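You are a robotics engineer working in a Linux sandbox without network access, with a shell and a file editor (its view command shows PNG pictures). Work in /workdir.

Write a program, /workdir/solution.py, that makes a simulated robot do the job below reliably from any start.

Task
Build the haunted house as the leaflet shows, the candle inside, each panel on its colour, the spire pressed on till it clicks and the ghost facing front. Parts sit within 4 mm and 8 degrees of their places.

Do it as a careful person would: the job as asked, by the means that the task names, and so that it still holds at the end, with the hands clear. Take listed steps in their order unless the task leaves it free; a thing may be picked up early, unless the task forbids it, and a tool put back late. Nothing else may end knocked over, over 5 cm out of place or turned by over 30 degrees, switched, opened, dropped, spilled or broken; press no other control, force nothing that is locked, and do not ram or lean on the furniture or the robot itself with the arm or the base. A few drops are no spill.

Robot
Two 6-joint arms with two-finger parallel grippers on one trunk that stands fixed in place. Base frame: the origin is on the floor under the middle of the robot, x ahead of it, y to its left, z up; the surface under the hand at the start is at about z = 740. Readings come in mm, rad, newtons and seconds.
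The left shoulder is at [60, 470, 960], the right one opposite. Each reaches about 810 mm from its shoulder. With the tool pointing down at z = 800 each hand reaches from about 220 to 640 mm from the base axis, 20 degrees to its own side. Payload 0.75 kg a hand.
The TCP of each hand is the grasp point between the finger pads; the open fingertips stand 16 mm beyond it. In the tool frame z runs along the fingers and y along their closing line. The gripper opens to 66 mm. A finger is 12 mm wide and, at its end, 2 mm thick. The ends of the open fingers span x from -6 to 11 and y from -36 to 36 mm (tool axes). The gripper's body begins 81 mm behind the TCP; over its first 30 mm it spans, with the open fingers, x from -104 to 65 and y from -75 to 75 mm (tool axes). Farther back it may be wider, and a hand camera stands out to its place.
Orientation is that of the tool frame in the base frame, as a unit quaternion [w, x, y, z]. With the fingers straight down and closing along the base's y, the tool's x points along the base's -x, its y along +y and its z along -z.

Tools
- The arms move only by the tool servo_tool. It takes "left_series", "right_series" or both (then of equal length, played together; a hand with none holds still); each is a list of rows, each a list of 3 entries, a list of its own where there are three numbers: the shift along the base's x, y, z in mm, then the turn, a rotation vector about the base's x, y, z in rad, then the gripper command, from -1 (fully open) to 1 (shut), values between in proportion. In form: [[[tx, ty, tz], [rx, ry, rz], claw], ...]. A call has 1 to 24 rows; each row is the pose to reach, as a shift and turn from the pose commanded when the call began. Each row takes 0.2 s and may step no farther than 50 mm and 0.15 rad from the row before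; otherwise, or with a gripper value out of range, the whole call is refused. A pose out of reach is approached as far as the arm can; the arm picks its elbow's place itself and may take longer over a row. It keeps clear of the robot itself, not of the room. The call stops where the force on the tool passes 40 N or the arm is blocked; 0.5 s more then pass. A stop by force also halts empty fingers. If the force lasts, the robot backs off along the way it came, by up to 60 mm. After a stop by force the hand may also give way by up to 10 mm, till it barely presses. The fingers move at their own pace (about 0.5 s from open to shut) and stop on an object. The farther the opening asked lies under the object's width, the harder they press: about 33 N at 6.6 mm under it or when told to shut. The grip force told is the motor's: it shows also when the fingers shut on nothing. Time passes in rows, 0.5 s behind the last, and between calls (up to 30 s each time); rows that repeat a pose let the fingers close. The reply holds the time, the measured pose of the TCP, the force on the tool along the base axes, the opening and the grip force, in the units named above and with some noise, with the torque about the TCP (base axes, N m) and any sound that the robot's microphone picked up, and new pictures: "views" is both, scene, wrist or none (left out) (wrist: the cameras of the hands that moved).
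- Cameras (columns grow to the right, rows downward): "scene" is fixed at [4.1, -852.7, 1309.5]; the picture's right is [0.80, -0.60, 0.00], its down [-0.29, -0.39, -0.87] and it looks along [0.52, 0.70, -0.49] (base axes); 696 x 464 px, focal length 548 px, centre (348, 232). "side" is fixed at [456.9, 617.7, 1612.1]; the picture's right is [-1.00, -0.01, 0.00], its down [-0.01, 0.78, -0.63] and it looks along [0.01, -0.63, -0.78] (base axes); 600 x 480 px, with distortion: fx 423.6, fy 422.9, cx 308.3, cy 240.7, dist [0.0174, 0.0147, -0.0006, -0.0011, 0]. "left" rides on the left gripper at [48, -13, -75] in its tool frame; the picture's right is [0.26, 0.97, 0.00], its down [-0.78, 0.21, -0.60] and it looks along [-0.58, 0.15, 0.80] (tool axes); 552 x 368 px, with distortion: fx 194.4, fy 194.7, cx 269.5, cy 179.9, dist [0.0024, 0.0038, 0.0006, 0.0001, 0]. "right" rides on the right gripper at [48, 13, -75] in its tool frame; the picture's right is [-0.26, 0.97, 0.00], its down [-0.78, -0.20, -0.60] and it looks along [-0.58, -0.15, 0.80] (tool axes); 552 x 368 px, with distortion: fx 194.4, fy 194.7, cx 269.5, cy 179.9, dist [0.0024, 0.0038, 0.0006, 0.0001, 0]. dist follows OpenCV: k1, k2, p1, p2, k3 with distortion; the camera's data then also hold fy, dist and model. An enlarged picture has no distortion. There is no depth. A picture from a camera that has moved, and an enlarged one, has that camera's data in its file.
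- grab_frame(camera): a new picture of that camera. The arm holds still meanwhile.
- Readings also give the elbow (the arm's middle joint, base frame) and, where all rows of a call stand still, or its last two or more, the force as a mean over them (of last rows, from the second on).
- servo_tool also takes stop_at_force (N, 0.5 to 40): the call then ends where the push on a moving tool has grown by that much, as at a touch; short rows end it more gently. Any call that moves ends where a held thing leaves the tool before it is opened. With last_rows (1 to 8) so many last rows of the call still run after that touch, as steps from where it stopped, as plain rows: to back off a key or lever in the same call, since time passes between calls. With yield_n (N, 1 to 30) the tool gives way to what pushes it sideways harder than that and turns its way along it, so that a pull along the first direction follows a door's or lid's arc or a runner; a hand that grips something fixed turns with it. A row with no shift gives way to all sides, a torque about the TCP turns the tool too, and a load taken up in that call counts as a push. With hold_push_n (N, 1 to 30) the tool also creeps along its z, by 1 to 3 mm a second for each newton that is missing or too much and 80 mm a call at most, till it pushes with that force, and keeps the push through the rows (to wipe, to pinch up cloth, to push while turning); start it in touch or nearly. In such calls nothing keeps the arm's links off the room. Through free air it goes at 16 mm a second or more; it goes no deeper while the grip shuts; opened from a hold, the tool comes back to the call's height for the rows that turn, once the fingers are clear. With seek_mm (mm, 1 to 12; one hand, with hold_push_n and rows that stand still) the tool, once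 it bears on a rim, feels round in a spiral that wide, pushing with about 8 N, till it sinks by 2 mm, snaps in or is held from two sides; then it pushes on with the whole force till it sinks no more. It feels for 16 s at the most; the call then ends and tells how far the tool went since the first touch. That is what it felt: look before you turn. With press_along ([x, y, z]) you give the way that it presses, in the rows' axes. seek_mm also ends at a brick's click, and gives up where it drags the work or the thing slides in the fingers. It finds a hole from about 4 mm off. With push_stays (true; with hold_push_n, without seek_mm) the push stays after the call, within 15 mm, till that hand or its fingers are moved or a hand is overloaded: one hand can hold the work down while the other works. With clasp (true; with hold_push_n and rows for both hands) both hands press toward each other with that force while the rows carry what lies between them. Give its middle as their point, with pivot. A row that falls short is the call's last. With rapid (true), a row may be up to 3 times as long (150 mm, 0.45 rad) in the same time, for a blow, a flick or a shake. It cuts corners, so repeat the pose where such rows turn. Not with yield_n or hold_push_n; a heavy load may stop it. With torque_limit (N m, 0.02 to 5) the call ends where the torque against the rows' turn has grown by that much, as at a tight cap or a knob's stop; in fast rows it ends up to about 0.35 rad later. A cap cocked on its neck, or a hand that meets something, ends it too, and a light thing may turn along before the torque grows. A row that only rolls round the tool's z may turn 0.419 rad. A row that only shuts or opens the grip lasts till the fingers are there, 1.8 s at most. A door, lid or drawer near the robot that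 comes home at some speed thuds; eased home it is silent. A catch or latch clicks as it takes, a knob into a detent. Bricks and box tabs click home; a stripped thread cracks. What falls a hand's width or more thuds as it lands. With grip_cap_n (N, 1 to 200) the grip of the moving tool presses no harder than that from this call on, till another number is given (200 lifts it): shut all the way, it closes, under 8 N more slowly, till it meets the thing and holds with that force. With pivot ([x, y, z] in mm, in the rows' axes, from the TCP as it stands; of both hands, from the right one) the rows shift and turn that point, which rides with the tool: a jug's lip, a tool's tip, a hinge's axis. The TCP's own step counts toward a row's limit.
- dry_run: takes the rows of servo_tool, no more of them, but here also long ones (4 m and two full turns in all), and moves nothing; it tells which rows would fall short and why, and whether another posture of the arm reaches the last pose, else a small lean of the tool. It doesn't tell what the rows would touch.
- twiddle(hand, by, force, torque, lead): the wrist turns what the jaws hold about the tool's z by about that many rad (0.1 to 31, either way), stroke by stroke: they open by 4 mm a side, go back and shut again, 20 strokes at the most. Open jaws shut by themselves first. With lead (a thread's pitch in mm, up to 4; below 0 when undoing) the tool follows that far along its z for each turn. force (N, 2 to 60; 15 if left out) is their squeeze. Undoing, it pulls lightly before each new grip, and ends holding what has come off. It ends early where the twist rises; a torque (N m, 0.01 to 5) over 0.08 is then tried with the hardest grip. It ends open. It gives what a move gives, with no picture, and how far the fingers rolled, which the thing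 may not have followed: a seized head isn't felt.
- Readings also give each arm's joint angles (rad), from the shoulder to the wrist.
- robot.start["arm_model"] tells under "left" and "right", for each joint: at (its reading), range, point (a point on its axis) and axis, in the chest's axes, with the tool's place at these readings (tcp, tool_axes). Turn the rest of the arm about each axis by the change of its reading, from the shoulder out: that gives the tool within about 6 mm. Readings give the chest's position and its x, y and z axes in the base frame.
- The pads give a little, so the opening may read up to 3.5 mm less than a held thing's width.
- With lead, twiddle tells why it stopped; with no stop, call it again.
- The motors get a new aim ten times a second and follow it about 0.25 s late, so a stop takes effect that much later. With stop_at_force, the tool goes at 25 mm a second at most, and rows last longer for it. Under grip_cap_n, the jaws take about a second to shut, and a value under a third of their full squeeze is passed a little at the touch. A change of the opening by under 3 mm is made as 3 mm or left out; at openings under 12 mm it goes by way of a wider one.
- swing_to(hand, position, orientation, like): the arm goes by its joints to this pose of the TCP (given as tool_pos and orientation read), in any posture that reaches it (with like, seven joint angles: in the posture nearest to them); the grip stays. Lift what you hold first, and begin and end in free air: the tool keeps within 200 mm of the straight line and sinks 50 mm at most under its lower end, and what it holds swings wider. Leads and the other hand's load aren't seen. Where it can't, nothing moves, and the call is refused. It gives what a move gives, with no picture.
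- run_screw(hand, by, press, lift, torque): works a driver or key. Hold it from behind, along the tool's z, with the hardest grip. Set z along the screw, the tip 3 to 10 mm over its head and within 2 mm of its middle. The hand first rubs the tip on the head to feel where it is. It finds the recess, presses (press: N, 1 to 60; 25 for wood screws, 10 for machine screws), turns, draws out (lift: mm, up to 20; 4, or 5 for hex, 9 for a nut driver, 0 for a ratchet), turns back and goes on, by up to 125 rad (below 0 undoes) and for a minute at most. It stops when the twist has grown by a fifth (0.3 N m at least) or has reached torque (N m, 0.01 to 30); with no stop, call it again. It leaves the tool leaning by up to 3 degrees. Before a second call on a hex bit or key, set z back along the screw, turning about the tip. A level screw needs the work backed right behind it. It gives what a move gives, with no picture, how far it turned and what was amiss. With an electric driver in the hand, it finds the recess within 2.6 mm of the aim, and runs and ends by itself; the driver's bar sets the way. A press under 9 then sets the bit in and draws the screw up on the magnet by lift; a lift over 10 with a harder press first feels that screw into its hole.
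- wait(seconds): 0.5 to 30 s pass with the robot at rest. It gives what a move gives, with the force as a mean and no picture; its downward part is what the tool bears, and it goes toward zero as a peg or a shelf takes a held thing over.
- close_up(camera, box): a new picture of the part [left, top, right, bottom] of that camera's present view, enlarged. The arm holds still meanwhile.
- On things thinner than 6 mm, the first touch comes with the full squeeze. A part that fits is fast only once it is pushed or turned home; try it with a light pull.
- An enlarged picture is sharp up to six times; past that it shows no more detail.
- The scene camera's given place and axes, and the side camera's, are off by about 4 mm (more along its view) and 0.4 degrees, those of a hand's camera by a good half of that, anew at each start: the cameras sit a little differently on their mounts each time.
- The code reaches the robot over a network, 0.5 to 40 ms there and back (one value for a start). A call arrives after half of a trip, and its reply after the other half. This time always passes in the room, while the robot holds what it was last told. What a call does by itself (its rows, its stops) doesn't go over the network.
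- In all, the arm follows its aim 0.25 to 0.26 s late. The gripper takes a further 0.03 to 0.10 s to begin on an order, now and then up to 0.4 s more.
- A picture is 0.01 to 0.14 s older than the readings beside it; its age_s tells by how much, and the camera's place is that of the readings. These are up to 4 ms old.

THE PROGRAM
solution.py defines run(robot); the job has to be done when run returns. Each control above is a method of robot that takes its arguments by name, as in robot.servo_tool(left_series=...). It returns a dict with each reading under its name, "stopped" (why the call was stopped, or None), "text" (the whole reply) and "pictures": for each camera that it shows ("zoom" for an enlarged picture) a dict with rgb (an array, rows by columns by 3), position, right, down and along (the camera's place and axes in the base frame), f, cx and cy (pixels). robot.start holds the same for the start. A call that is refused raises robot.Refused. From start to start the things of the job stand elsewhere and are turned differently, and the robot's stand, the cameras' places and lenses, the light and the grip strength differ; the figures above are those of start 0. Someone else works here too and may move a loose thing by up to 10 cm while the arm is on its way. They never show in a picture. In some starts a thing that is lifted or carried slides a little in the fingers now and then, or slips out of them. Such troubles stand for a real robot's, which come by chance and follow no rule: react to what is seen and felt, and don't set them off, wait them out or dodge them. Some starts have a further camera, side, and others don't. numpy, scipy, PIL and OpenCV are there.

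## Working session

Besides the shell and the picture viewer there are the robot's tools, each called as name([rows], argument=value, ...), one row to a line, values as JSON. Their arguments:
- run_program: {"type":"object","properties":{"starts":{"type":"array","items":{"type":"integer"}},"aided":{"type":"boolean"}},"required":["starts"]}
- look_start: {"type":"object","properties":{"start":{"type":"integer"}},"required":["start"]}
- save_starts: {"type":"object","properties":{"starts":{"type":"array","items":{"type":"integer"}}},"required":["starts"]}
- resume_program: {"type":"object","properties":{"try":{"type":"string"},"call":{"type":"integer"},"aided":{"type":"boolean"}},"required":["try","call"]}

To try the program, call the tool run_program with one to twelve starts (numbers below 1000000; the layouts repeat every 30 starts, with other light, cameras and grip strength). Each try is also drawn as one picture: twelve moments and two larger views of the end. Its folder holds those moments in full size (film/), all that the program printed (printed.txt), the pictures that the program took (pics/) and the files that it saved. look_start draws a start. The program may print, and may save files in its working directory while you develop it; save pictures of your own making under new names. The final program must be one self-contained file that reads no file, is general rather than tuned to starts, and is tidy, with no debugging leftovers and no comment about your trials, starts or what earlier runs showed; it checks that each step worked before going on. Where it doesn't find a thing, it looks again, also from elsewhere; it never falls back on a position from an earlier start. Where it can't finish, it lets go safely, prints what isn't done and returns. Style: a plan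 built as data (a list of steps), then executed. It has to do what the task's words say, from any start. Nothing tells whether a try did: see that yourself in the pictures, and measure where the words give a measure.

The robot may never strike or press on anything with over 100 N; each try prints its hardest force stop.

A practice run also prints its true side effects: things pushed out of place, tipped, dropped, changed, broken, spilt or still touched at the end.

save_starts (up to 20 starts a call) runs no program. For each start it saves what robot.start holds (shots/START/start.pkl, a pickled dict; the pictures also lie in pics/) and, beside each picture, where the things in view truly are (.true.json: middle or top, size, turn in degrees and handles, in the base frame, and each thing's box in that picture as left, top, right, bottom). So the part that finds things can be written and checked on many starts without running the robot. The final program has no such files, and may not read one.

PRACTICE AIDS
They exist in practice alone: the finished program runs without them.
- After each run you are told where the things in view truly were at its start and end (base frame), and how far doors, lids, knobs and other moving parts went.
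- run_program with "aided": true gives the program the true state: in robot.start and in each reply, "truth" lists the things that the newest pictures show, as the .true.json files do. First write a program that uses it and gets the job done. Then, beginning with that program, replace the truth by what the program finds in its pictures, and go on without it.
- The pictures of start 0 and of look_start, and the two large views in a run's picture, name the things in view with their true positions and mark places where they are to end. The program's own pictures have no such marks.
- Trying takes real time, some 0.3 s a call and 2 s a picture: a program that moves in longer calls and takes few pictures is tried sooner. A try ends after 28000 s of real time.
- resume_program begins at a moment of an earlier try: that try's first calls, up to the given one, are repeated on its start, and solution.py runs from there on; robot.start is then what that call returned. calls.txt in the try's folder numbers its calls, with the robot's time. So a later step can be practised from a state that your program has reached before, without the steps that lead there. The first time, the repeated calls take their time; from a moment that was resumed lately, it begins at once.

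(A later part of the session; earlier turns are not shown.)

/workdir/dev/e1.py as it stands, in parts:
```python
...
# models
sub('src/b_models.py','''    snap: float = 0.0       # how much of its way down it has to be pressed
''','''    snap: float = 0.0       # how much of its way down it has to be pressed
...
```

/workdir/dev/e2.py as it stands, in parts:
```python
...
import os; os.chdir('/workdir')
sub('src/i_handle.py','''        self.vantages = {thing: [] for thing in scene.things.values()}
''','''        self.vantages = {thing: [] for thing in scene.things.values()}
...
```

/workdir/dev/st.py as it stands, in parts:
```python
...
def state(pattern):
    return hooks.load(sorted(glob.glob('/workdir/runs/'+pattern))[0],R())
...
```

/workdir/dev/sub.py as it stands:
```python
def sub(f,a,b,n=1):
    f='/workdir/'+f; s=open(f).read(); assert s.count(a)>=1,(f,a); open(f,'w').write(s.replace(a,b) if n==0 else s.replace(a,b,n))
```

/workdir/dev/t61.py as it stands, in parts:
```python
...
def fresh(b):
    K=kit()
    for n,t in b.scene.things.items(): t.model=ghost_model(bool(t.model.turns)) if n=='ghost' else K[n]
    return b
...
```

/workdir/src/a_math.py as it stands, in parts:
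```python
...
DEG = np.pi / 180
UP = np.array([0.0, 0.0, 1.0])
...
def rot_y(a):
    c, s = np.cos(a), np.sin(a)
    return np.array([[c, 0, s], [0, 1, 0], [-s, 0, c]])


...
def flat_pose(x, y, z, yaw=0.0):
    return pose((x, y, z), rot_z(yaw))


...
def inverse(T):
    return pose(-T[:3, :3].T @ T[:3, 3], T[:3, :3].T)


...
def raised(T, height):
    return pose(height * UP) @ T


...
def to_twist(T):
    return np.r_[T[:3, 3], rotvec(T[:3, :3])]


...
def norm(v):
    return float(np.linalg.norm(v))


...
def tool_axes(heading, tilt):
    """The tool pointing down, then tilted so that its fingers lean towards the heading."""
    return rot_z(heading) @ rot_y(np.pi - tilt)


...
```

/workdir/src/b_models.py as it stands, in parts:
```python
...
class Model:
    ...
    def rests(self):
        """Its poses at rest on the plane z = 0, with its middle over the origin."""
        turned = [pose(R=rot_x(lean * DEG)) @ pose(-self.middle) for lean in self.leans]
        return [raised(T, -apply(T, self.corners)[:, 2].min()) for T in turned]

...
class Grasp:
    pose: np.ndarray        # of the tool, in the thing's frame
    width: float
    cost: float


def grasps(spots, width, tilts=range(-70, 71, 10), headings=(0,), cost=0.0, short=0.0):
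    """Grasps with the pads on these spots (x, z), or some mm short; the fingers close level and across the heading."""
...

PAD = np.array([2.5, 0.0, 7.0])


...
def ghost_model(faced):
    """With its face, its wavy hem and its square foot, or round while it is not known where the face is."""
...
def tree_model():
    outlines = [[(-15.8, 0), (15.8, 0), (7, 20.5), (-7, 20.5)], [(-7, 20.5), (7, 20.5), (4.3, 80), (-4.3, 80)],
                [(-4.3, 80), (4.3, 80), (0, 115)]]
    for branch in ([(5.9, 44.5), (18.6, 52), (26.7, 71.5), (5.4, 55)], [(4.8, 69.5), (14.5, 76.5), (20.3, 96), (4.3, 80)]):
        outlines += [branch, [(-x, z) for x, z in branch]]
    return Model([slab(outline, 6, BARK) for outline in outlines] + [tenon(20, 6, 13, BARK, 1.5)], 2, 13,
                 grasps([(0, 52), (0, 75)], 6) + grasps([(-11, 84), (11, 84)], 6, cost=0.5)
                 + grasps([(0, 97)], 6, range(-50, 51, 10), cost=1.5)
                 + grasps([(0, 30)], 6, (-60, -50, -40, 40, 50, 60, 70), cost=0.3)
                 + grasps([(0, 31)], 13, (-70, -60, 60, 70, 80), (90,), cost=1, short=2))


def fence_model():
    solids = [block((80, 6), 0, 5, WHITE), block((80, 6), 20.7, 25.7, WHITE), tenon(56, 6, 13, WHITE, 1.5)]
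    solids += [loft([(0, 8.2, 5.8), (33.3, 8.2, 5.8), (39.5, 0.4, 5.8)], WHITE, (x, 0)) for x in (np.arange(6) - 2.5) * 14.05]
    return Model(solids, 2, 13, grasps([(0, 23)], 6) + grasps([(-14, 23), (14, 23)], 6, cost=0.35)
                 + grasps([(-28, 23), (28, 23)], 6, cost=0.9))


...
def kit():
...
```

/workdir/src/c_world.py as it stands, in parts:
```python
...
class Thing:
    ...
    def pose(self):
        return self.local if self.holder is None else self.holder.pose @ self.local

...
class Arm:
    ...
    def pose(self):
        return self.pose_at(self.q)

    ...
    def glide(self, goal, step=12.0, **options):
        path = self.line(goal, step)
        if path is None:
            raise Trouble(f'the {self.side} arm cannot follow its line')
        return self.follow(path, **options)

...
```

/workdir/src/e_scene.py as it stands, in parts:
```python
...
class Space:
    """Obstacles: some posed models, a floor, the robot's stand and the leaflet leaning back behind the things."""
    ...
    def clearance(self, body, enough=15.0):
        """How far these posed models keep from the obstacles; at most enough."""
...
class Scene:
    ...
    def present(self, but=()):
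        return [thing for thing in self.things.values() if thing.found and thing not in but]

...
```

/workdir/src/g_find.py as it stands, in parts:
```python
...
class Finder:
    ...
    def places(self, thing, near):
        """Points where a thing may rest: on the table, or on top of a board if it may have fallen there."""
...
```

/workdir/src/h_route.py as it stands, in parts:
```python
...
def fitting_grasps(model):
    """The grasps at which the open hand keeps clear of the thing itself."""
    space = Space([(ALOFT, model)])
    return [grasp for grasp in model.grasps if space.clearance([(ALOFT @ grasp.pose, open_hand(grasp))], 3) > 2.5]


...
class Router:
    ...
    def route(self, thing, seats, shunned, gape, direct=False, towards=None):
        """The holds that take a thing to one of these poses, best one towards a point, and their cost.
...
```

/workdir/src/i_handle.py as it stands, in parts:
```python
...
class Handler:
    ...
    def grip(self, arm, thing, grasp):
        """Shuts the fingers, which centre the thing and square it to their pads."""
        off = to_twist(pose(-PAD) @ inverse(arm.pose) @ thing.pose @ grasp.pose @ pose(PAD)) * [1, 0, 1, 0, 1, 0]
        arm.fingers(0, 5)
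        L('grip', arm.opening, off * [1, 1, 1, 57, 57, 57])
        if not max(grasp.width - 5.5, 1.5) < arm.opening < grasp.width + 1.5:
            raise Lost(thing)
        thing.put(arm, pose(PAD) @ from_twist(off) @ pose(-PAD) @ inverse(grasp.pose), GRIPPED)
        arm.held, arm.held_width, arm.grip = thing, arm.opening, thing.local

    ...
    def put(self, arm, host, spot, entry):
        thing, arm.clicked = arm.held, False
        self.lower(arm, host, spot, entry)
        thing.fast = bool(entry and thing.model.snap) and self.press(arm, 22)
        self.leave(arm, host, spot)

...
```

```bash
cd /workdir && cat src/c_world.py
```

```text
# ---------------------------------------------------------------- what is known

class Belief:
    """One Kalman filter over the errors of all arms and things."""

    def __init__(self):
        self.cover = np.zeros((0, 0))
        self.members = []

    def enrol(self, member, deviations):
        n, k = len(self.cover), len(deviations)
        self.cover = np.pad(self.cover, (0, k))
        member.span = np.arange(n, n + k)
        self.members.append(member)
        self.loosen(member.span, np.diag(np.square(deviations)))

    def fade(self, span, keep):
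        self.cover[span, :] *= keep
        self.cover[:, span] *= keep

    def transform(self, span, A):
        self.cover[span, :] = A @ self.cover[span, :]
        self.cover[:, span] = self.cover[:, span] @ A.T

    def loosen(self, span, cover):
        self.cover[np.ix_(span, span)] += cover

    def correct(self, H, measured, information, noise):
        """Takes in a measured twist H x, known with this information and this further noise."""
        S = H @ self.cover @ H.T + noise
        weight = np.linalg.solve(np.eye(6) + information @ S, information)
        lever = self.cover @ H.T
        step = lever @ weight @ measured
        self.cover = self.cover - lever @ weight @ lever.T
        self.cover = (self.cover + self.cover.T) / 2 + np.diag((0.03 * step) ** 2)
        for member in self.members:
            member.absorb(step[member.span])


class Thing:
    """A rigid thing, posed relative to its holder: the room (None), another thing or an arm."""

    def __init__(self, belief, name, model):
        self.belief, self.name, self.model = belief, name, model
        self.holder, self.local, self.placed = None, np.eye(4), False
        self.home, self.missed, self.fast = None, False, False
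        self.haunts = {}    # by host, a spot in which it may sit
        belief.enrol(self, np.zeros(6))

    @property
    def pose(self):
        return self.local if self.holder is None else self.holder.pose @ self.local

    @property
    def found(self):
        return self.placed and (not isinstance(self.holder, Thing) or self.holder.found)

    def put(self, holder, local, deviations):
        self.holder, self.local, self.placed = holder, local, True
        self.belief.fade(self.span, 0)
        self.loosen(deviations)

    def loosen(self, deviations):
        """Adds doubt about its pose, given in its holder's axes; in a hand it turns about the pads."""
        A = adjoint(inverse(self.local) @ pose(PAD if isinstance(self.holder, Arm) else self.local[:3, 3]))
        self.belief.loosen(self.span, A @ np.diag(np.square(deviations)) @ A.T)

    def hand_to(self, holder, deviations):
        self.put(holder, self.pose if holder is None else inverse(holder.pose) @ self.pose, deviations)

    def count_as(self, T):
        """Takes the one of its alike poses that is nearest to T for its pose."""
        turn = min(self.model.alike(np.eye(4)), key=lambda turn: norm(gap(self.pose @ turn, T)[3:]))
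        self.local = self.local @ turn
        self.belief.transform(self.span, adjoint(inverse(turn)))

    def absorb(self, step):
        self.local = self.local @ from_twist(step)

    def jacobian(self):
        """How the filter's errors move this thing, as twists in the base frame."""
        J = np.zeros((6, len(self.belief.cover))) if self.holder is None else self.holder.jacobian()
        J[:, self.span] = adjoint(self.pose)
        return J


# ---------------------------------------------------------------- the arms

class Chain:
    """An arm's nominal kinematics: waist, shoulder, elbow, forearm roll, wrist pitch and roll."""

    def __init__(self, model, chest):
        real = [0, 1, 3, 4, 5, 6]
        points, at = np.array(model['point']), np.array(model['at'])[real]
        self.limits = np.array(model['range'])[real]
        self.shoulder = points[1] + chest
        self.sign = np.sign(model['axis'][0][2])
        self.upper = (rot_z(self.sign * at[0]) @ rot_y(at[1])).T @ (points[3] - points[1]) * [1, 0, 1]
        self.lean = np.arctan2(self.upper[0], self.upper[2])
        self.fore = norm(points[5] - points[3])
        self.hand = norm(np.array(model['tcp']) - points[5])

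    def links(self, q):
        """The tool's pose, a point on each joint's axis with the axis, and the forearm's pose."""
        s = self.sign
        A = rot_z(s * q[0])
        elbow = self.shoulder + A @ rot_y(q[1]) @ self.upper
        B = A @ rot_y(q[1] + q[2])
        wrist = elbow + B[:, 2] * self.fore
        C = B @ rot_z(s * q[3])
        R = C @ rot_y(q[4]) @ rot_z(s * q[5])
        return (pose(wrist + R[:, 2] * self.hand, R),
                np.array([self.shoulder, self.shoulder, elbow, wrist, wrist, wrist]),
                np.array([s * UP, A[:, 1], A[:, 1], s * B[:, 2], C[:, 1], s * R[:, 2]]), pose(elbow, C))

    def forward(self, q):
        return self.links(q)[0]

    def jacobian(self, q, point):
        """The shift of a point that rides with the tool, and the tool's turn, for each joint."""
        _, pivots, axes, _ = self.links(q)
        return np.c_[np.cross(axes, point - pivots), axes].T

    def angles(self, T):
        """The joint angles for tool poses, with the elbow up and the wrist bent forward."""
        w = T[..., :3, 3] - T[..., :3, 2] * self.hand - self.shoulder
        upper, s = norm(self.upper), self.sign
        bend = np.arccos(np.clip(((w * w).sum(-1) - upper ** 2 - self.fore ** 2) / (2 * upper * self.fore), -1, 1))
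        heading = np.arctan2(w[..., 1], w[..., 0])
        pitch = (np.arctan2(np.hypot(w[..., 0], w[..., 1]), w[..., 2])
                 - np.arctan2(self.fore * np.sin(bend), upper + self.fore * np.cos(bend)))
        ch, sh, cp, sp = (f(a)[..., None] for a in (heading, pitch + bend) for f in (np.cos, np.sin))
        ahead = ch * T[..., 0, :3] + sh * T[..., 1, :3]
        x, y, z = cp * ahead - sp * T[..., 2, :3], ch * T[..., 1, :3] - sh * T[..., 0, :3], sp * ahead + cp * T[..., 2, :3]
        return np.stack([s * heading, pitch - self.lean, bend + self.lean, s * np.arctan2(y[..., 2], x[..., 2]),
                         np.arccos(np.clip(z[..., 2], -1, 1)), s * np.arctan2(z[..., 1], -z[..., 0])], -1)

    def strain(self, q):
        """How awkward postures are: stretched, near a singular wrist or twisted; inf beyond the limits."""
        bend, pitch = q[..., 2] - self.lean, q[..., 4]
        allowed = ((q > self.limits[:, 0] + 0.1) & (q < self.limits[:, 1] - [0.1, 0.06, 0.1, 0.1, 0.1, 0.1])).all(-1)
        allowed &= (bend > 0.2) & (pitch > 0.22) & (pitch < 1.85 + 0.4 * np.cos(q[..., 5]))
        cost = sum((np.maximum(short, 0) / size) ** 2 for short, size in ((0.8 - bend, 0.3), (0.55 - bend, 0.12), (0.7 - pitch, 0.3)))
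        return np.where(allowed, cost + 0.08 * q[..., 3] ** 2 + 0.04 * q[..., 5] ** 2, np.inf)

    def within(self, q):
        """The nearest posture that is not stretched, singular or at a limit."""
        low, high = self.limits.T + [[0.08], [-0.05]]
        low[2], low[4], high[4] = self.lean + 0.15, 0.2, 1.9 + 0.4 * np.cos(q[5])
        return np.clip(q, low, high)

    def weight(self, q):
        """Roughly the torque of the arm's own weight on each joint, in N m."""
        T, pivots, axes, _ = self.links(q)
        shoulder, elbow, wrist = pivots[1:4]
        masses = [(0.8, shoulder + 0.7 * (elbow - shoulder), 2), (0.73, elbow + 0.63 * (wrist - elbow), 4),
                  (0.9, apply(T, (-5, 0, -120)), 6)]
        torque = np.zeros(6)
        for mass, centre, joints in masses:
            arm = centre - pivots[:joints]
            torque[:joints] += 9.81e-3 * mass * (arm[:, 0] * axes[:joints, 1] - arm[:, 1] * axes[:joints, 0])
        return torque


class Arm:
    """One arm: its readings, what it truly does, and moves that make up for its joints' friction."""

    ZERO, SAG, SLACK, STAND, MOUNT = (slice(k, k + 6) for k in range(0, 30, 6))
    SLACK_SIZE = np.array([1.2, 0.8, 0.8, 1.5, 1.5, 2.0]) * 1e-3
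    STIFFNESS = np.array([210.0, 220.0, 300.0, 68.0, 70.0, 25.0])

    def __init__(self, robot, belief, side):
        self.robot, self.belief, self.side, self.mate = robot, belief, side, None
        start = robot.start
        model = start['arm_model'][side]
        self.chain = Chain(model, np.array(start['chest position']))
        self.flank = np.sign(self.chain.shoulder[1])
        self.errors = np.zeros(30)
        belief.enrol(self, np.r_[np.array([1.2, 0.6, 0.6, 3, 3, 3]) * DEG, 0, 5e-4, 1e-3, 5e-3, 5e-3, 5e-3,
                                 self.SLACK_SIZE, spread(4, 3, 0.3, 0), spread(1.8, 1.8, 0.25, 0.25)])
        self.lens = start['pictures'][side]
        self.read(start)
        self.q = np.array(model['at'])[[0, 1, 3, 4, 5, 6]]
        self.mount = inverse(self.chain.forward(self.q)) @ camera_pose(self.lens)
        self.command = self.chain.forward(self.q)
        self.in_step = False
        self.claw, self.stopped, self.clicked = -1.0, None, False
        self.held, self.held_width, self.grip = None, 0.0, None
        self.balance = np.zeros(3)

    # what it truly does

    def read(self, reply):
        side = self.side
        self.opening = reply[side + '_opening']
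        self.force = np.array(reply.get(side + '_mean force', reply[side + '_ft_force']))
        self.q = np.array(reply[side + '_joint angles'])[[0, 1, 3, 4, 5, 6]]
        self.refine(pose(reply[side + '_tool_pos'],
                         Rotation.from_quat(np.roll(reply[side + '_orientation'], -1)).as_matrix()), 1e-3)

    def refine(self, T, angle_noise):
        """Sharpens the rounded joint readings by the tool pose that was read with them."""
        scale = np.r_[[1 / 0.1] * 3, [1 / angle_noise] * 3]
        J = self.chain.jacobian(self.q, T[:3, 3]) * scale[:, None]
        miss = gap(self.chain.forward(self.q), T) * scale
        self.q = self.q + np.linalg.solve(J.T @ J + np.eye(6) / 1e-3 ** 2, J.T @ miss)

    def true_angles(self, q):
        e = self.errors
        return q + e[self.ZERO] + e[self.SLACK] + e[self.SAG] * self.chain.weight(q)

    def stand(self):
        return pose(self.chain.shoulder) @ from_twist(self.errors[self.STAND]) @ pose(-self.chain.shoulder)

    def pose_at(self, q):
        return self.stand() @ self.chain.forward(self.true_angles(q))

    @property
    def pose(self):
        return self.pose_at(self.q)

    def body(self, q, opening=None):
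        """The posed models of the hand and the forearm at these readings."""
        hand, _, _, forearm = self.chain.links(self.true_angles(q))
        stand = self.stand()
        return [(stand @ hand, hand_model(round(self.opening if opening is None else opening))), (stand @ forearm, FOREARM)]

    @property
    def eye(self):
        """The camera's true pose in the tool frame."""
        return self.mount @ from_twist(self.errors[self.MOUNT])

    def absorb(self, step):
        self.errors += step

    def jacobian(self, of_camera=False):
        J = np.zeros((6, len(self.belief.cover)))
        joints = self.chain.jacobian(self.true_angles(self.q), np.zeros(3))
        J[:, self.span] = np.c_[joints, joints * self.chain.weight(self.q), joints, adjoint(pose(self.chain.shoulder)),
                                adjoint(self.pose @ self.eye) * of_camera]
        return J

    def posture(self, T):
        """The readings at which the tool truly has this pose."""
        angles = self.chain.angles(inverse(self.stand()) @ T)
        return 2 * angles - self.true_angles(angles)

    def postures(self, poses):
        """Roughly the readings for many tool poses."""
        return self.chain.angles(inverse(self.stand()) @ poses) - self.errors[self.ZERO]

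    def strain(self, poses):
        return self.chain.strain(self.postures(poses))

    def forearm_at(self, T):
        return self.chain.links(self.chain.angles(T))[3], FOREARM

    # moving

    def band(self, q):
        """How far each joint reads off its command while it rises (row 0) and falls (row 1)."""
        w = self.chain.weight(q)
        return 1e-3 * np.array([[-2.5, -6.2 + 1.4 * w[1], -4.6 + 0.9 * w[2], -3 + 8 * w[3], -4.7 + 8 * w[4], -3],
                                [2.5, 5.7 + 4.9 * w[1], 6.3 + 1.8 * w[2], 2.3 + 8 * w[3], 3.4 + 8 * w[4], 2.6]])

    def lag(self):
        """How far each joint reads off its command now."""
        J = self.chain.jacobian(self.q, self.command[:3, 3])
        scale = np.r_[1, 1, 1, 200, 200, 200]
        lag = np.zeros(6)
        for _ in range(3):
            miss = gap(self.command, self.chain.forward(self.q - lag)) * scale
            lag += np.linalg.solve((J.T * scale ** 2) @ J + 25 * np.eye(6), (J.T * scale) @ miss)
        return lag

    def moved(self, reply):
        before = self.q
        self.read(reply)
        keep = np.exp(-np.abs(self.q - before).max() / 0.15) * 0.9
        span = self.span[self.SLACK]
        self.errors[self.SLACK] *= keep
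        self.belief.fade(span, keep)
        self.belief.loosen(span, np.diag(self.SLACK_SIZE ** 2 * (1 - keep ** 2)))
        self.stopped = reply['stopped']
        self.clicked |= any(sound in reply['text'] for sound in ('snap', 'click'))
        for arm in (self, self.mate) if self.stopped else ():
            arm.read(reply)
            arm.command, arm.in_step = arm.chain.forward(arm.q), False
        if self.held and (self.opening < 1 or 'left the tool' in (self.stopped or '')):
            thing, self.held = self.held, None
            thing.hand_to(None, np.zeros(6))
            thing.placed = False
            raise Trouble(f'the {thing.name} slipped out')

    def get_in_step(self):
        """Rows count from the commanded pose, which a stop of either arm leaves unknown; a swing on the spot sets it anew."""
        T = self.chain.forward(self.q - self.band(self.q).mean(0))
        try:
            reply = self.robot.swing_to(hand=self.side, position=T[:3, 3].tolist(), like=np.insert(self.q, 2, 0).tolist(),
                                        orientation=np.roll(Rotation.from_matrix(T[:3, :3]).as_quat(), 1).tolist())
        except self.robot.Refused:
            return
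        self.command, self.in_step = T, True
        self.moved(reply)

    def play(self, commands, claws=None, **options):
        """Sends commanded tool poses as rows; False if the robot stopped them."""
        claws = [self.claw] * len(commands) if claws is None else claws
        rows, last = [], self.command
        for T, claw in zip(commands, claws):
            x = gap(last, T)
            parts = int(max(norm(x[:3]) / 48, norm(x[3:]) / 0.14)) + 1
            rows += [(between(last, T, (k + 1) / parts), claw) for k in range(parts)]
            last = T
        for first in range(0, len(rows), 20):
            series = [[*np.reshape(gap(self.command, T), (2, 3)).tolist(), float(claw)] for T, claw in rows[first:first + 20]]
            reply = self.robot.servo_tool(**{self.side + '_series': series}, **options)
            self.command, self.claw = rows[first:first + 20][-1]
            self.moved(reply)
            if self.stopped:
                return False
        return True

    def follow(self, path, free=True, push=np.zeros(3), rest=1):
        """Leads the joints through these readings, each one ahead by its friction and by a push."""
        lag = self.lag()
        if not self.in_step:
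            band = self.band(self.q)
            lag = np.clip(lag, band[0], band[1]) if free else lag
            self.command = self.chain.forward(self.q - lag)
        path = np.array([self.q] + list(path))
        ways, commands = np.zeros(6), []
        for k in range(1, len(path)):
            ahead = path[min(k + 2, len(path) - 1)] - path[k - 1]
            ways = np.where(np.abs(ahead) > 6e-4, np.sign(ahead), ways)
            band = self.band(path[k])
            wanted = np.where(ways > 0, band[0], np.where(ways < 0, band[1], np.clip(lag, band[0], band[1])))
            if k == 1 and np.abs(wanted - lag).max() > 8e-3:
                commands.append(self.chain.forward(path[0] - lag - 0.9 * (wanted - lag)))
            lag = wanted
            give = self.chain.jacobian(path[k], self.chain.forward(path[k])[:3, 3])[:3].T @ push / 1e3 / self.STIFFNESS
            commands.append(self.chain.forward(path[k] - lag + give))
        done = self.play(commands + commands[-1:] * rest)
        if free and np.abs(self.q - path[-1]).max() > 0.03:
            self.in_step = False
        return done

    def line(self, goal, step):
        """Readings along the straight line to a true pose, or None where it can't be followed."""
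        q, origin = self.q, self.pose
        x = gap(origin, goal)
        count = int(max(norm(x[:3]), norm(x[3:]) * 250) / step) + 1
        path = []
        for k in range(count):
            last, q = q, self.posture(between(origin, goal, (k + 1) / count))
            if q[2] < self.chain.lean + 0.05 or np.abs(q - last).max() > 0.5:
                return None
            path.append(q)
        return path

    def glide(self, goal, step=12.0, **options):
        path = self.line(goal, step)
        if path is None:
            raise Trouble(f'the {self.side} arm cannot follow its line')
        return self.follow(path, **options)

    def fingers(self, opening, rows=2):
        claw = float(np.clip(1 - opening / 33, -1, 1))
        self.play([self.command] * rows, [claw] * rows)
```

```bash
cd /workdir && cat dev/build.py; grep -n "def tool_axes" -A8 src/a_math.py; grep -n "class Space" -A48 src/*.py | cut -d- -f3- ; cat dev/devlog.py 2>/dev/null | head -80; ls dev | tr '\n' ' '
```

```text
"build.py final | dev | resume RUNDIR STATEFILE : writes solution.py"
import sys,glob,re
mode=sys.argv[1]
src=''.join(open(f).read() for f in sorted(glob.glob('/workdir/src/[a-z]_*.py')))
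if mode=='final':
    src=re.sub(r'^ *L\(.*\)\n','',src,flags=re.M)
else:
    src+='''

import sys; sys.path.insert(0,'/workdir/dev')
import hooks
_run=run
def run(robot):
    hooks.main(globals(),robot,_run,%r)
'''%(sys.argv[2] if mode=='resume' else None)
compile(src,'solution.py','exec'); open('/workdir/solution.py','w').write(src); print(len(src.split('\n')),'lines')
146:def tool_axes(heading, tilt):
147-    """The tool pointing down, then tilted so that its fingers lean towards the heading."""
148-    return rot_z(heading) @ rot_y(np.pi - tilt)
149-
150-
151-# ---------------------------------------------------------------- solids
152-
153-BLACK_LEVEL = 14.0
154-
src/e_scene.py:5:class Space:
    """Obstacles: some posed models, a floor, the robot's stand and the leaflet leaning back behind the things."""

    def __init__(self, posed, floor=TABLE_Z, back=np.inf):
        self.points = np.concatenate([np.zeros((0, 3))] + [apply(T, model.cloud) for T, model in posed]).T
        self.broad = [(inverse(T), solid) for T, model in posed for solid in model.solids if solid.radius > 60]
        self.floor, self.back = floor, back

    def leeway(self, poses, model):
        """How far a model in these poses keeps from the floor, the leaflet and the robot's stand and shoulders."""
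        x, y, z = (poses[..., k, :3] @ model.corners.T + poses[..., k, 3:] for k in range(3))
        rooms = [z - self.floor, self.back - x + 0.52 * (z - TABLE_Z), np.maximum(x - 180, z - 865),
                 np.maximum(np.hypot(x - 60, np.abs(y) - 470) - 85, z - 1005), x - 60 + 1000 * (model is FOREARM)]
        return np.min(rooms, axis=0).min(-1)

    def clearance(self, body, enough=15.0):
        """How far these posed models keep from the obstacles; at most enough."""
        least = enough
        for T, model in body:
            corners = apply(T, model.corners)
            low, high = corners.min(0), corners.max(0)
            least = min(least, self.leeway(T, model))
            near = ((self.points > low[:, None] - least) & (self.points < high[:, None] + least)).all(0)
            if near.any():
                near = T[:3, :3].T @ (self.points[:, near] - T[:3, 3:])
                for solid in model.solids:
                    close = (np.abs(near - solid.middle[:, None]) < solid.half[:, None] + least).all(0)
                    if close.any():
                        least = min(least, solid.distance(near[:, close].T).min())
                for view, solid in self.broad:
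                    least = min(least, solid.distance(apply(view, corners)).min())
            if least < 0:
                break
        return least


TABLE_X, TABLE_Y = (185, 740), (-680, 680)
FIT_NOISE = spread(0.15, 0.15, 0.06, 0.06)
IN_RACK = spread(0.7, 0.4, 2.2, 2)


class Scene:
    """The arms and the things, and looking at them."""

    def __init__(self, robot):
        self.robot, self.belief = robot, Belief()
        self.arms = [Arm(robot, self.belief, side) for side in ('left', 'right')]
        self.arms[0].mate, self.arms[1].mate = self.arms[::-1]
        self.things = {name: Thing(self.belief, name, model) for name, model in kit().items()}
W.pkl __pycache__ build.py cal.pkl core.py dbg.py e1.py e2.py e3.py e4.py e5.py ends.sh exp_full.py fake.py final_035.py final_041.py final_043.py flags fol.py hooks.py inhand.py lay.py lint.py measure.py mont.py nsteps off.py opt.py plot.py rect.py refit.py shares.py slides.py st.py sub.py t1.py t10.py t11.py t12.py t13.py t14.py t15.py t16.py t17.py t18.py t19.py t2.py t20.py t21.py t22.py t23.py t24.py t25.py t26.py t27.py t27x.py t28.py t29.py t3.py t30.py t31.py t32.py t33.py t34.py t35.py t36.py t37.py t38.py t39.py t4.py t40.py t41.py t42.py t43.py t44.py t45.py t46.py t47.py t48.py t49.py t5.py t50.py t51.py t52.py t53.py t54.py t55.py t56.py t57.py t58.py t59.py t6.py t60.py t61.py t62.py t63.py t64.py t65.py t66.py t67.py t68.py t69.py t7.py t70.py t71.py t72.py t73.py t74.py t75.py t8.py t80.py t81.py t82.py t83.py t84.py t85.py t86.py t87.py t88.py t89.py t9.py t90.py t91.py t92.py t93.py t94.py t95.py t96.py t97.py t98.py t99.py xl.py 
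```

```bash
cd /workdir && cat dev/hooks.py; cat dev/core.py; cat dev/st.py; sed -n 48,119p src/e_scene.py; tail -5 runs/043_start223/calls.txt; grep -n -i "left the tool" runs/043_start223/calls.txt | head
```

```text
"development logging: wraps the classes in the namespace g"
import time,pickle,os,cv2,numpy as np
def install(g,truth=None):
    t0=time.time(); log=open('log.txt','w'); st=dict(n=0,pic=None,im=None); os.makedirs('fit',exist_ok=True)
    np.set_printoptions(precision=1,suppress=True,linewidth=200)
    def L(*a): print('%4d'%(time.time()-t0),*a,file=log,flush=True)
    g['L']=L; Scene,Arm,gap,inverse=g['Scene'],g['Arm'],g['gap'],g['inverse']
    def wrap(cls,name,after=None,before=None):
        f=getattr(cls,name)
        def w(self,*a,**k):
            if before: before(self,*a,**k)
            r=f(self,*a,**k)
            if after: after(r,self,*a,**k)
            return r
        setattr(cls,name,w)
    def pic(p,sc,arm,points=None):
        st['n']+=1; p.n=st['n']; p.im=cv2.resize(p.rgb[:,:,::-1],None,fx=1.5,fy=1.5,interpolation=cv2.INTER_CUBIC); cv2.imwrite('fit/%03d.jpg'%p.n,p.im)
        pickle.dump(dict(rgb=cv2.imencode('.png',p.rgb)[1],f=p.f,centre=p.centre,T=p.pose,side=arm.side,hands={a.side:(a.pose,a.opening,a.q) for a in sc.arms},things={t.name:t.pose for t in sc.present()}),open('fit/%03d.pkl'%p.n,'wb'))
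    wrap(Scene,'picture',pic)
    def fit(f,sc,p,t,laden=False):
        L('  p%d %s %s sh %.2f n %d su %.0f'%(p.n,p.arm.side[0],t.name,f.share,f.count,f.surprise),gap(t.pose,f.pose)*[1,1,1,57,57,57])
        if f.edges is not None:
            u,_,_=f.edges.drawn(p,inverse(p.pose)@f.pose)
            for q,ok in zip((u+.5)*1.5-.5,f.good): cv2.circle(p.im,(int(q[0]*16),int(q[1]*16)),14,(0,255,0) if ok else (0,0,255),-1,cv2.LINE_AA,4)
        cv2.putText(p.im,'%d %s %s %.2f'%(p.n,p.arm.side[0],t.name,f.share),(4,20+20*getattr(p,'k',0)),0,.7,(255,0,255),2); p.k=getattr(p,'k',0)+1
        cv2.imwrite('fit/%03d.jpg'%p.n,p.im)
    wrap(Scene,'fit',fit)
    def moved(r,a,reply):
        a.calls=getattr(a,'calls',0)+1
        if a.stopped: L('  STOP',a.side,a.stopped)
        for line in reply['text'].split('\n'):
            if 'sound' in line.lower() or 'click' in line.lower() or 'thud' in line.lower(): L('  SOUND',line[:200])
    def moved0(a,reply):
        if reply['stopped']: L('  STOP',a.side,reply['stopped'],'opening',reply[a.side+'_opening'],a.pose[:3,3])
        for line in reply['text'].split('\n'):
            if any(w in line.lower() for w in('sound','click','thud','hear')): L('  SOUND',line[:200])
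    wrap(Arm,'moved',None,moved0)
    rec=open('follow.pkl','wb'); f0=Arm.follow
    def follow(a,path,free=True,push=np.zeros(3),rest=1):
        q0,l0,bs=a.q.copy(),a.lag(),0; r=f0(a,path,free,push,rest)
        pickle.dump(dict(side=a.side,q0=q0,lag0=l0,path=np.array(path),q=a.q,lag=a.lag(),shift=bs,band=a.band(a.q),free=free,push=push,held=a.held and a.held.name,w=a.chain.weight(a.q),t=time.time()-t0,force=a.force),rec); rec.flush()
        return r
    Arm.follow=follow
    return wrap,L

class Counted:
    "counts the calls, for resuming"
    def __init__(s,robot,n=0): s.__dict__.update(robot=robot,n=n,start=robot.start,Refused=robot.Refused)
    def __getattr__(s,k):
        f=getattr(s.robot,k)
        def w(*a,**kw):
            s.n+=1
            return f(*a,**kw)
        return w

import sys,types,traceback
def as_module(g):
    m=types.ModuleType('hh'); m.__dict__.update(g); sys.modules['hh']=m
    for v in g.values():
        if isinstance(v,type) and v.__module__==g['__name__']: v.__module__='hh'
def dump(name,robot,obj):
    class P(pickle.Pickler):
        def persistent_id(s,o): return 'robot' if o is robot else None
    os.makedirs('state',exist_ok=True)
    P(open('state/%04d_%s.pkl'%(robot.n,name.replace(' ','_')),'wb')).dump(obj)
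def load(path,robot):
    class U(pickle.Unpickler):
        def persistent_load(s,k): return robot
    robot.n=int(os.path.basename(path)[:4])
    b=U(open(path,'rb')).load(); a=b.scene.arms; a[0].mate,a[1].mate=a[1],a[0]
    return b
def main(g,robot,run,resume):
    wrap,L0=install(g); robot=Counted(robot); as_module(g); B=g['Builder']; gap,inverse=g['gap'],g['inverse']; t0=time.time()
    def L(*a):
        if a[0]=='=====':
            dump(a[1]+'_'+a[2],robot,a[3]); a=a[:3]+(robot.n,'cpu',int(time.process_time()))
        L0(*a)
    g['L']=L
    wrap(g['Finder'],'search',lambda r,f,t,near=None:L('search',t.name,r))
    def installed(r,b,step):
        t=b.scene.things[step.part]; S=b.base.pose@b.seats[t]
        L('PLACED',t.name,min((gap(T,S)*[1,1,1,57,57,57] for T in t.model.alike(t.pose,180)),key=lambda x:np.abs(x[3:]).sum()))
    wrap(B,'install',installed)
    if resume:
        import glob
        off=lambda f:sum(np.abs(a.q-np.array(robot.start[a.side+'_joint angles'])[[0,1,3,4,5,6]]).sum() for a in load(f,robot).scene.arms)
        resume=min([f for p in resume.split(',') for f in glob.glob('/workdir/runs/'+p)],key=off); L0('resume',resume,off(resume))
        b=load(resume,robot); fresh=g['kit']()
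        for n,t in b.scene.things.items(): t.model=g['ghost_model'](bool(t.model.turns)) if n=='ghost' else fresh[n]
        b.handler.vantages={t:[] for t in b.scene.things.values()}; b.handler.refusals={t:0 for t in b.scene.things.values()}
        b.seats={b.scene.things[s.part]:g['flat_pose'](*s.seat[:3],s.seat[3]*g['DEG']) for s in g['PLAN'] if s.seat}
        b.__dict__.setdefault('slid',dict.fromkeys(b.scene.things.values(),0.0))
        g['Builder']=lambda robot,plan:b
        flags=[f.split(':')[0] for f in open('/workdir/dev/flags').read().split() if f.split(':')[1] in resume]
        if 'reread' in flags:
            for a in b.scene.arms: a.read(robot.start); a.command=a.chain.forward(a.q); a.in_step=False; a.claw=1-a.opening/33
            for a in b.scene.arms: a.get_in_step()
            b.base.missed=True
            b.scene.things[[s.part for s in g['PLAN'] if (s.action+'_'+s.part).replace(' ','_')==os.path.basename(resume)[5:-4]][0]].missed=True
        if 'nopress' in flags:
            p0=g['Handler'].press; g['Handler'].press=lambda s,arm,most:most>25 and p0(s,arm,most)
        if 'noway' in flags:
            r0=B.plan_route; left=[2]
            def pr(s,thing,*a,**k):
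                if left[0]: left[0]-=1; raise g['NoWay'](thing)
                return r0(s,thing,*a,**k)
            B.plan_route=pr
        k=[(s.action+'_'+s.part).replace(' ','_') for s in g['PLAN']].index(os.path.basename(resume)[5:-4]); g['PLAN']=g['PLAN'][k:k+int(open('/workdir/dev/nsteps').read())]
    try: run(robot)
    except Exception:
        L(traceback.format_exc()); print(traceback.format_exc()[-600:])
    L('END',robot.n,'cpu',int(time.process_time())); print('time',int(time.time()-t0),'cpu',int(time.process_time()))
import glob,os
for _f in sorted(glob.glob('/workdir/src/[a-z]_*.py')):
    exec(compile(open(_f).read(),_f,'exec'))
"load a dumped state offline"
from dbg import *
import core,hooks,sys,types
sys.modules['hh']=core
class R:
    class Refused(Exception): pass
def state(pattern):
    return hooks.load(sorted(glob.glob('/workdir/runs/'+pattern))[0],R())
def follows(run):
    f=open(glob.glob(f'/workdir/runs/{run}/follow.pkl')[0],'rb'); out=[]
    while True:
        try: out.append(pickle.load(f))
        except EOFError: return out
core.L=lambda *a:None

    def __init__(self, robot):
        self.robot, self.belief = robot, Belief()
        self.arms = [Arm(robot, self.belief, side) for side in ('left', 'right')]
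        self.arms[0].mate, self.arms[1].mate = self.arms[::-1]
        self.things = {name: Thing(self.belief, name, model) for name, model in kit().items()}
        self.floor, self.front, self.back = TABLE_Z + 145, TABLE_X[0], np.inf
        for rack, parts in RACKED.items():
            for name, place in parts.items():
                self.things[name].put(self.things[rack], pose(place), IN_RACK)
                self.things[name].haunts[self.things[rack]] = pose(place)
        self.things['ghost'].haunts[self.things['post rack']] = pose(SPARE_HOLE)

    def present(self, but=()):
        return [thing for thing in self.things.values() if thing.found and thing not in but]

    def family(self, thing):
        """The thing and all that rides on it."""
        children = [child for child in self.things.values() if child.placed and child.holder is thing]
        return [thing] + [member for child in children for member in self.family(child)]

    def parts(self, thing):
        """The models of a thing's family, posed in its frame."""
        frame = inverse(thing.pose)
        return [(frame @ member.pose, member.model) for member in self.family(thing)]

    def space(self, but=(), more=()):
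        """The obstacles that stand still."""
        standing = [(thing.pose, thing.model) for thing in self.present(but) if thing.holder not in self.arms]
        return Space(standing + list(more), self.floor, self.back)

    def scenery(self, viewer, but=()):
        other = viewer.mate
        return ([(thing, thing.pose, thing.model) for thing in self.present(but)] + [(other, *limb) for limb in other.body(other.q)]
                + [(viewer, viewer.pose, fingers_model(round(viewer.opening)))])

    def picture(self, arm, points=None):
        """A picture of this hand's camera, enlarged on these points up to some three pixels a millimetre."""
        lens = arm.lens
        size = np.array(lens['rgb'].shape[1::-1])
        low, high = np.zeros(2), size
        if points is not None:
            seen = apply(inverse(arm.pose @ arm.eye), points)
            pixels = np.clip([lens['cx'], lens['cy']] + lens['f'] * seen[:, :2] / np.maximum(seen[:, 2:], 5), 0, size)
            least = max(1 / 6, lens['f'] / max(seen[:, 2].mean(), 5) / 3)
            extent = size * min(max(((np.ptp(pixels, axis=0) + 16) / size).max(), least), 1)
            low = np.clip((pixels.min(0) + pixels.max(0) - extent) / 2, 0, size - extent)
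            high = low + extent
        box = [int(round(v)) for v in (*low, *high)]
        return Picture(arm, self.robot.close_up(camera=arm.side, box=box)['pictures']['zoom'])

    def relation(self, picture, thing):
        """How the filter's errors move the thing against the camera, in its own frame."""
        return adjoint(inverse(thing.pose)) @ (thing.jacobian() - picture.arm.jacobian(of_camera=True))

    def fit(self, picture, thing, laden=False):
        """Fits a thing, alone or with all that rides on it, within what is believed."""
        H, parts, others = self.relation(picture, thing), self.parts(thing), self.scenery(picture.arm, self.family(thing))
        cover, count = H @ self.belief.cover @ H.T + np.diag(4 * FIT_NOISE ** 2), len(parts) if laden else 1
        return picture.fit(parts[:count], thing.pose, cover,
                           lambda T: others + [(None, T @ local, model) for local, model in parts[count:]])

    def take(self, picture, thing, fit):
        """Takes a fit into the filter. A model's size is a little off, which tells most along the view."""
        points = fit.edges.points[fit.good]
        middle, size = points.mean(0), max(4 * points.std(0).max(), 10)
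        ray = middle - (inverse(thing.pose) @ picture.pose)[:3, 3]
        noise = np.diag(FIT_NOISE ** 2 + np.r_[0, 0, 0, [(0.4 / size) ** 2] * 3])
        noise[:3, :3] += np.outer(ray, ray) * (0.3 / size) ** 2
        shift = adjoint(pose(middle))
        self.belief.correct(self.relation(picture, thing), fit.twist, fit.information,
                            shift @ noise @ shift.T * (1 + 10 * max(0.95 - fit.share, 0)) ** 2)
929 1539.9 s servo_tool
930 1539.9 s close_up
931 1544.6 s servo_tool
932 1549.2 s servo_tool
933 1550.1 s servo_tool
```

```bash
cd /workdir && cp -r src src_bak13 && cat > /tmp/p.py <<'EOF'
import sys; sys.path.insert(0,'dev')
from sub import sub
sub('src/b_models.py','''    width: float
    cost: float
''','''    width: float
    cost: float
    sink: float = 0.0       # how much farther down the fingertips go, to touch what the thing lies on
''')
sub('src/b_models.py','''PAD = np.array([2.5, 0.0, 7.0])
''','''def edge_grasps(spots, width, turn):
    """Grasps on the edges of a flat thing that lies on its face; the fingers close along its x, turned by some degrees."""
    found = []
    for (x, z), flip, tilt in itertools.product(spots, (0, 180), (-20, 0, 20)):
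        R = rot_y((turn + flip) * DEG) @ tool_axes(90 * DEG, (90 + tilt) * DEG)
        found.append(Grasp(pose(np.array([x, -1 - abs(tilt) / 10, z]) - R @ (PAD + 10 * UP), R), width, 3 + abs(tilt) / 20, 6))
    return found


PAD = np.array([2.5, 0.0, 7.0])
''')
sub('src/b_models.py','''(90,), cost=1, short=2))''','''(90,), cost=1, short=2) + edge_grasps([(0, 33)], 13, 0), (90,))''')
sub('src/b_models.py','''                 + grasps([(-28, 23), (28, 23)], 6, cost=0.9))''','''                 + grasps([(-28, 23), (28, 23)], 6, cost=0.9) + edge_grasps([(x, 13.2) for x in (-21, -7, 7, 21)], 52, 90), (90,))''')
sub('src/i_handle.py','''        off = to_twist(pose(-PAD) @ inverse(arm.pose) @ thing.pose @ grasp.pose''','''        if grasp.sink:
            arm.glide(raised(thing.pose @ grasp.pose, -grasp.sink), 2, free=False, push=-2 * UP, rest=2)
            L('sunk', (arm.pose - thing.pose @ grasp.pose)[:3, 3], arm.force)
        off = to_twist(pose(-PAD) @ inverse(arm.pose) @ thing.pose @ grasp.pose''')
EOF
python /tmp/p.py && ls runs/041_start207/state | tail -6 && cat > dev/t100.py <<'EOF'
from st import *
import time
np.set_printoptions(precision=1,suppress=True)
rng=np.random.default_rng(0); fresh=core.kit()
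for n in ('tree','fence 1'): print(n,len(fresh[n].grasps),len(core.fitting_grasps(fresh[n])),sum(g.sink>0 for g in core.fitting_grasps(fresh[n])))
for s in range(207,213):
  for name in ('tree','fence 2'):
    b=state(f'041_start{s}/state/*install_{name.replace(" ","_")}.pkl')
    for n,t in b.scene.things.items(): t.model=core.ghost_model(bool(t.model.turns)) if n=='ghost' else fresh[n]
    t=b.scene.things[name]; p0=t.pose[:3,3].copy(); t.home=(t.holder,t.local); seat=b.base.pose@b.seats[t]
    t0=time.time(); h,c=b.router.route(t,[seat],[],14); print(s,name,'normal',round(c,1),[(x.arm.side,x.grasp.sink) for x in h],round(time.time()-t0,1))
    sp=core.Space([(o.pose,o.model) for o in b.scene.present([t])],0); k=0
    while k<2:
        P=b.finder.places(t,p0); P=P[np.linalg.norm((P-p0)[:,:2],axis=1)<120]; p=P[rng.integers(len(P))]
        T=core.flat_pose(*p,rng.uniform(0,6.28))@t.model.rests[0]
        if sp.clearance([(T,t.model)],0)<-0.5: continue
        k+=1; t.put(None,T,np.zeros(6)); t0=time.time()
        h,c=b.router.route(t,[seat],[],14); print('    ',p,round(c,1),[(x.arm.side,x.grasp.sink,x.grasp.cost) for x in h],round(time.time()-t0,1))
EOF
cd dev && python t100.py
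```

```text
0675_install_pumpkin.pkl
0707_install_ghost.pkl
0779_install_tree.pkl
0821_install_fence_1.pkl
0862_install_fence_2.pkl
0910_inspect_base.pkl
tree 89 87 6
fence 1 99 99 24
207 tree normal 1.6 [('left', 0.0)] 0.4
     [651.4 432.2 760.4] inf [('left', 0.0, 0.3)] 4.0
     [701.6 267.2 740. ] inf [('left', 0.0, 0.3)] 0.2
207 fence 2 normal 3.0 [('left', 0.0)] 0.4
     [615. 245. 740.] inf [('left', 0.0, 0.3)] 4.3
     [640.  375.  760.3] inf [('left', 0.0, 0.3)] 0.2
208 tree normal 0.5 [('left', 0.0)] 0.4
     [615.5 396.3 760. ] inf [('left', 0.0, 0.3)] 0.2
     [708.8 281.5 740. ] inf [('left', 0.0, 0.3)] 0.2
208 fence 2 normal 5.3 [('left', 0.0), ('right', 0.0)] 0.5
     [490.  360.  759.8] 9.3 [('left', 6, 3.0), ('right', 0.0, 0.35)] 0.4
     [585.  355.  759.8] 9.3 [('left', 6, 3.0), ('right', 0.0, 0.35)] 0.4
209 tree normal 4.7 [('left', 0.0), ('right', 0.0)] 0.5
     [594.  209.8 760.3] 7.5 [('left', 0.0, 1.0), ('right', 0.0, 0.0)] 0.4
     [608.4 159.5 740. ] 10.4 [('left', 6, 4.0), ('right', 0.0, 0.0)] 0.3
209 fence 2 normal 0.4 [('left', 0.0)] 0.4
     [575.  205.  760.3] inf [('left', 0.0, 0.3)] 0.3
     [535.  275.  760.3] inf [('left', 0.0, 0.3)] 0.3
210 tree normal 0.3 [('left', 0.0)] 0.4
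     [694.5 295.9 740. ] inf [('left', 0.0, 0.3)] 0.2
     [615.5 346.1 760.2] inf [('left', 0.0, 0.3)] 0.3
210 fence 2 normal 6.6 [('left', 0.0), ('right', 0.0)] 0.4
     [615.  305.  760.1] 10.3 [('left', 6, 3.0), ('right', 0.0, 0.9)] 0.2
     [545.  275.  760.1] 10.3 [('left', 6, 3.0), ('right', 0.0, 0.9)] 0.2
211 tree normal 5.1 [('left', 0.0), ('right', 0.0)] 0.4
     [651.4 202.6 760.1] inf [('left', 0.0, 0.3)] 0.3
     [701.6  59.1 740. ] inf [('left', 0.0, 0.3)] 0.3
211 fence 2 normal 0.6 [('left', 0.0)] 0.4
     [515. 115. 760.] inf [('left', 0.0, 0.3)] 0.2
     [645. 180. 760.] inf [('left', 0.0, 0.3)] 0.2
212 tree normal 0.6 [('left', 0.0)] 0.5
     [708.8 231.3 740. ] inf [('left', 0.0, 0.3)] 0.3
     [629.9 346.1 760.1] inf [('left', 0.0, 0.3)] 0.3
212 fence 2 normal 1.9 [('left', 0.0)] 0.6
     [615.  335.  760.1] 9.5 [('left', 6, 3.0), ('right', 0.0, 0.35)] 0.4
     [575.  260.  760.1] 9.5 [('left', 6, 3.0), ('right', 0.0, 0.35)] 0.4
```

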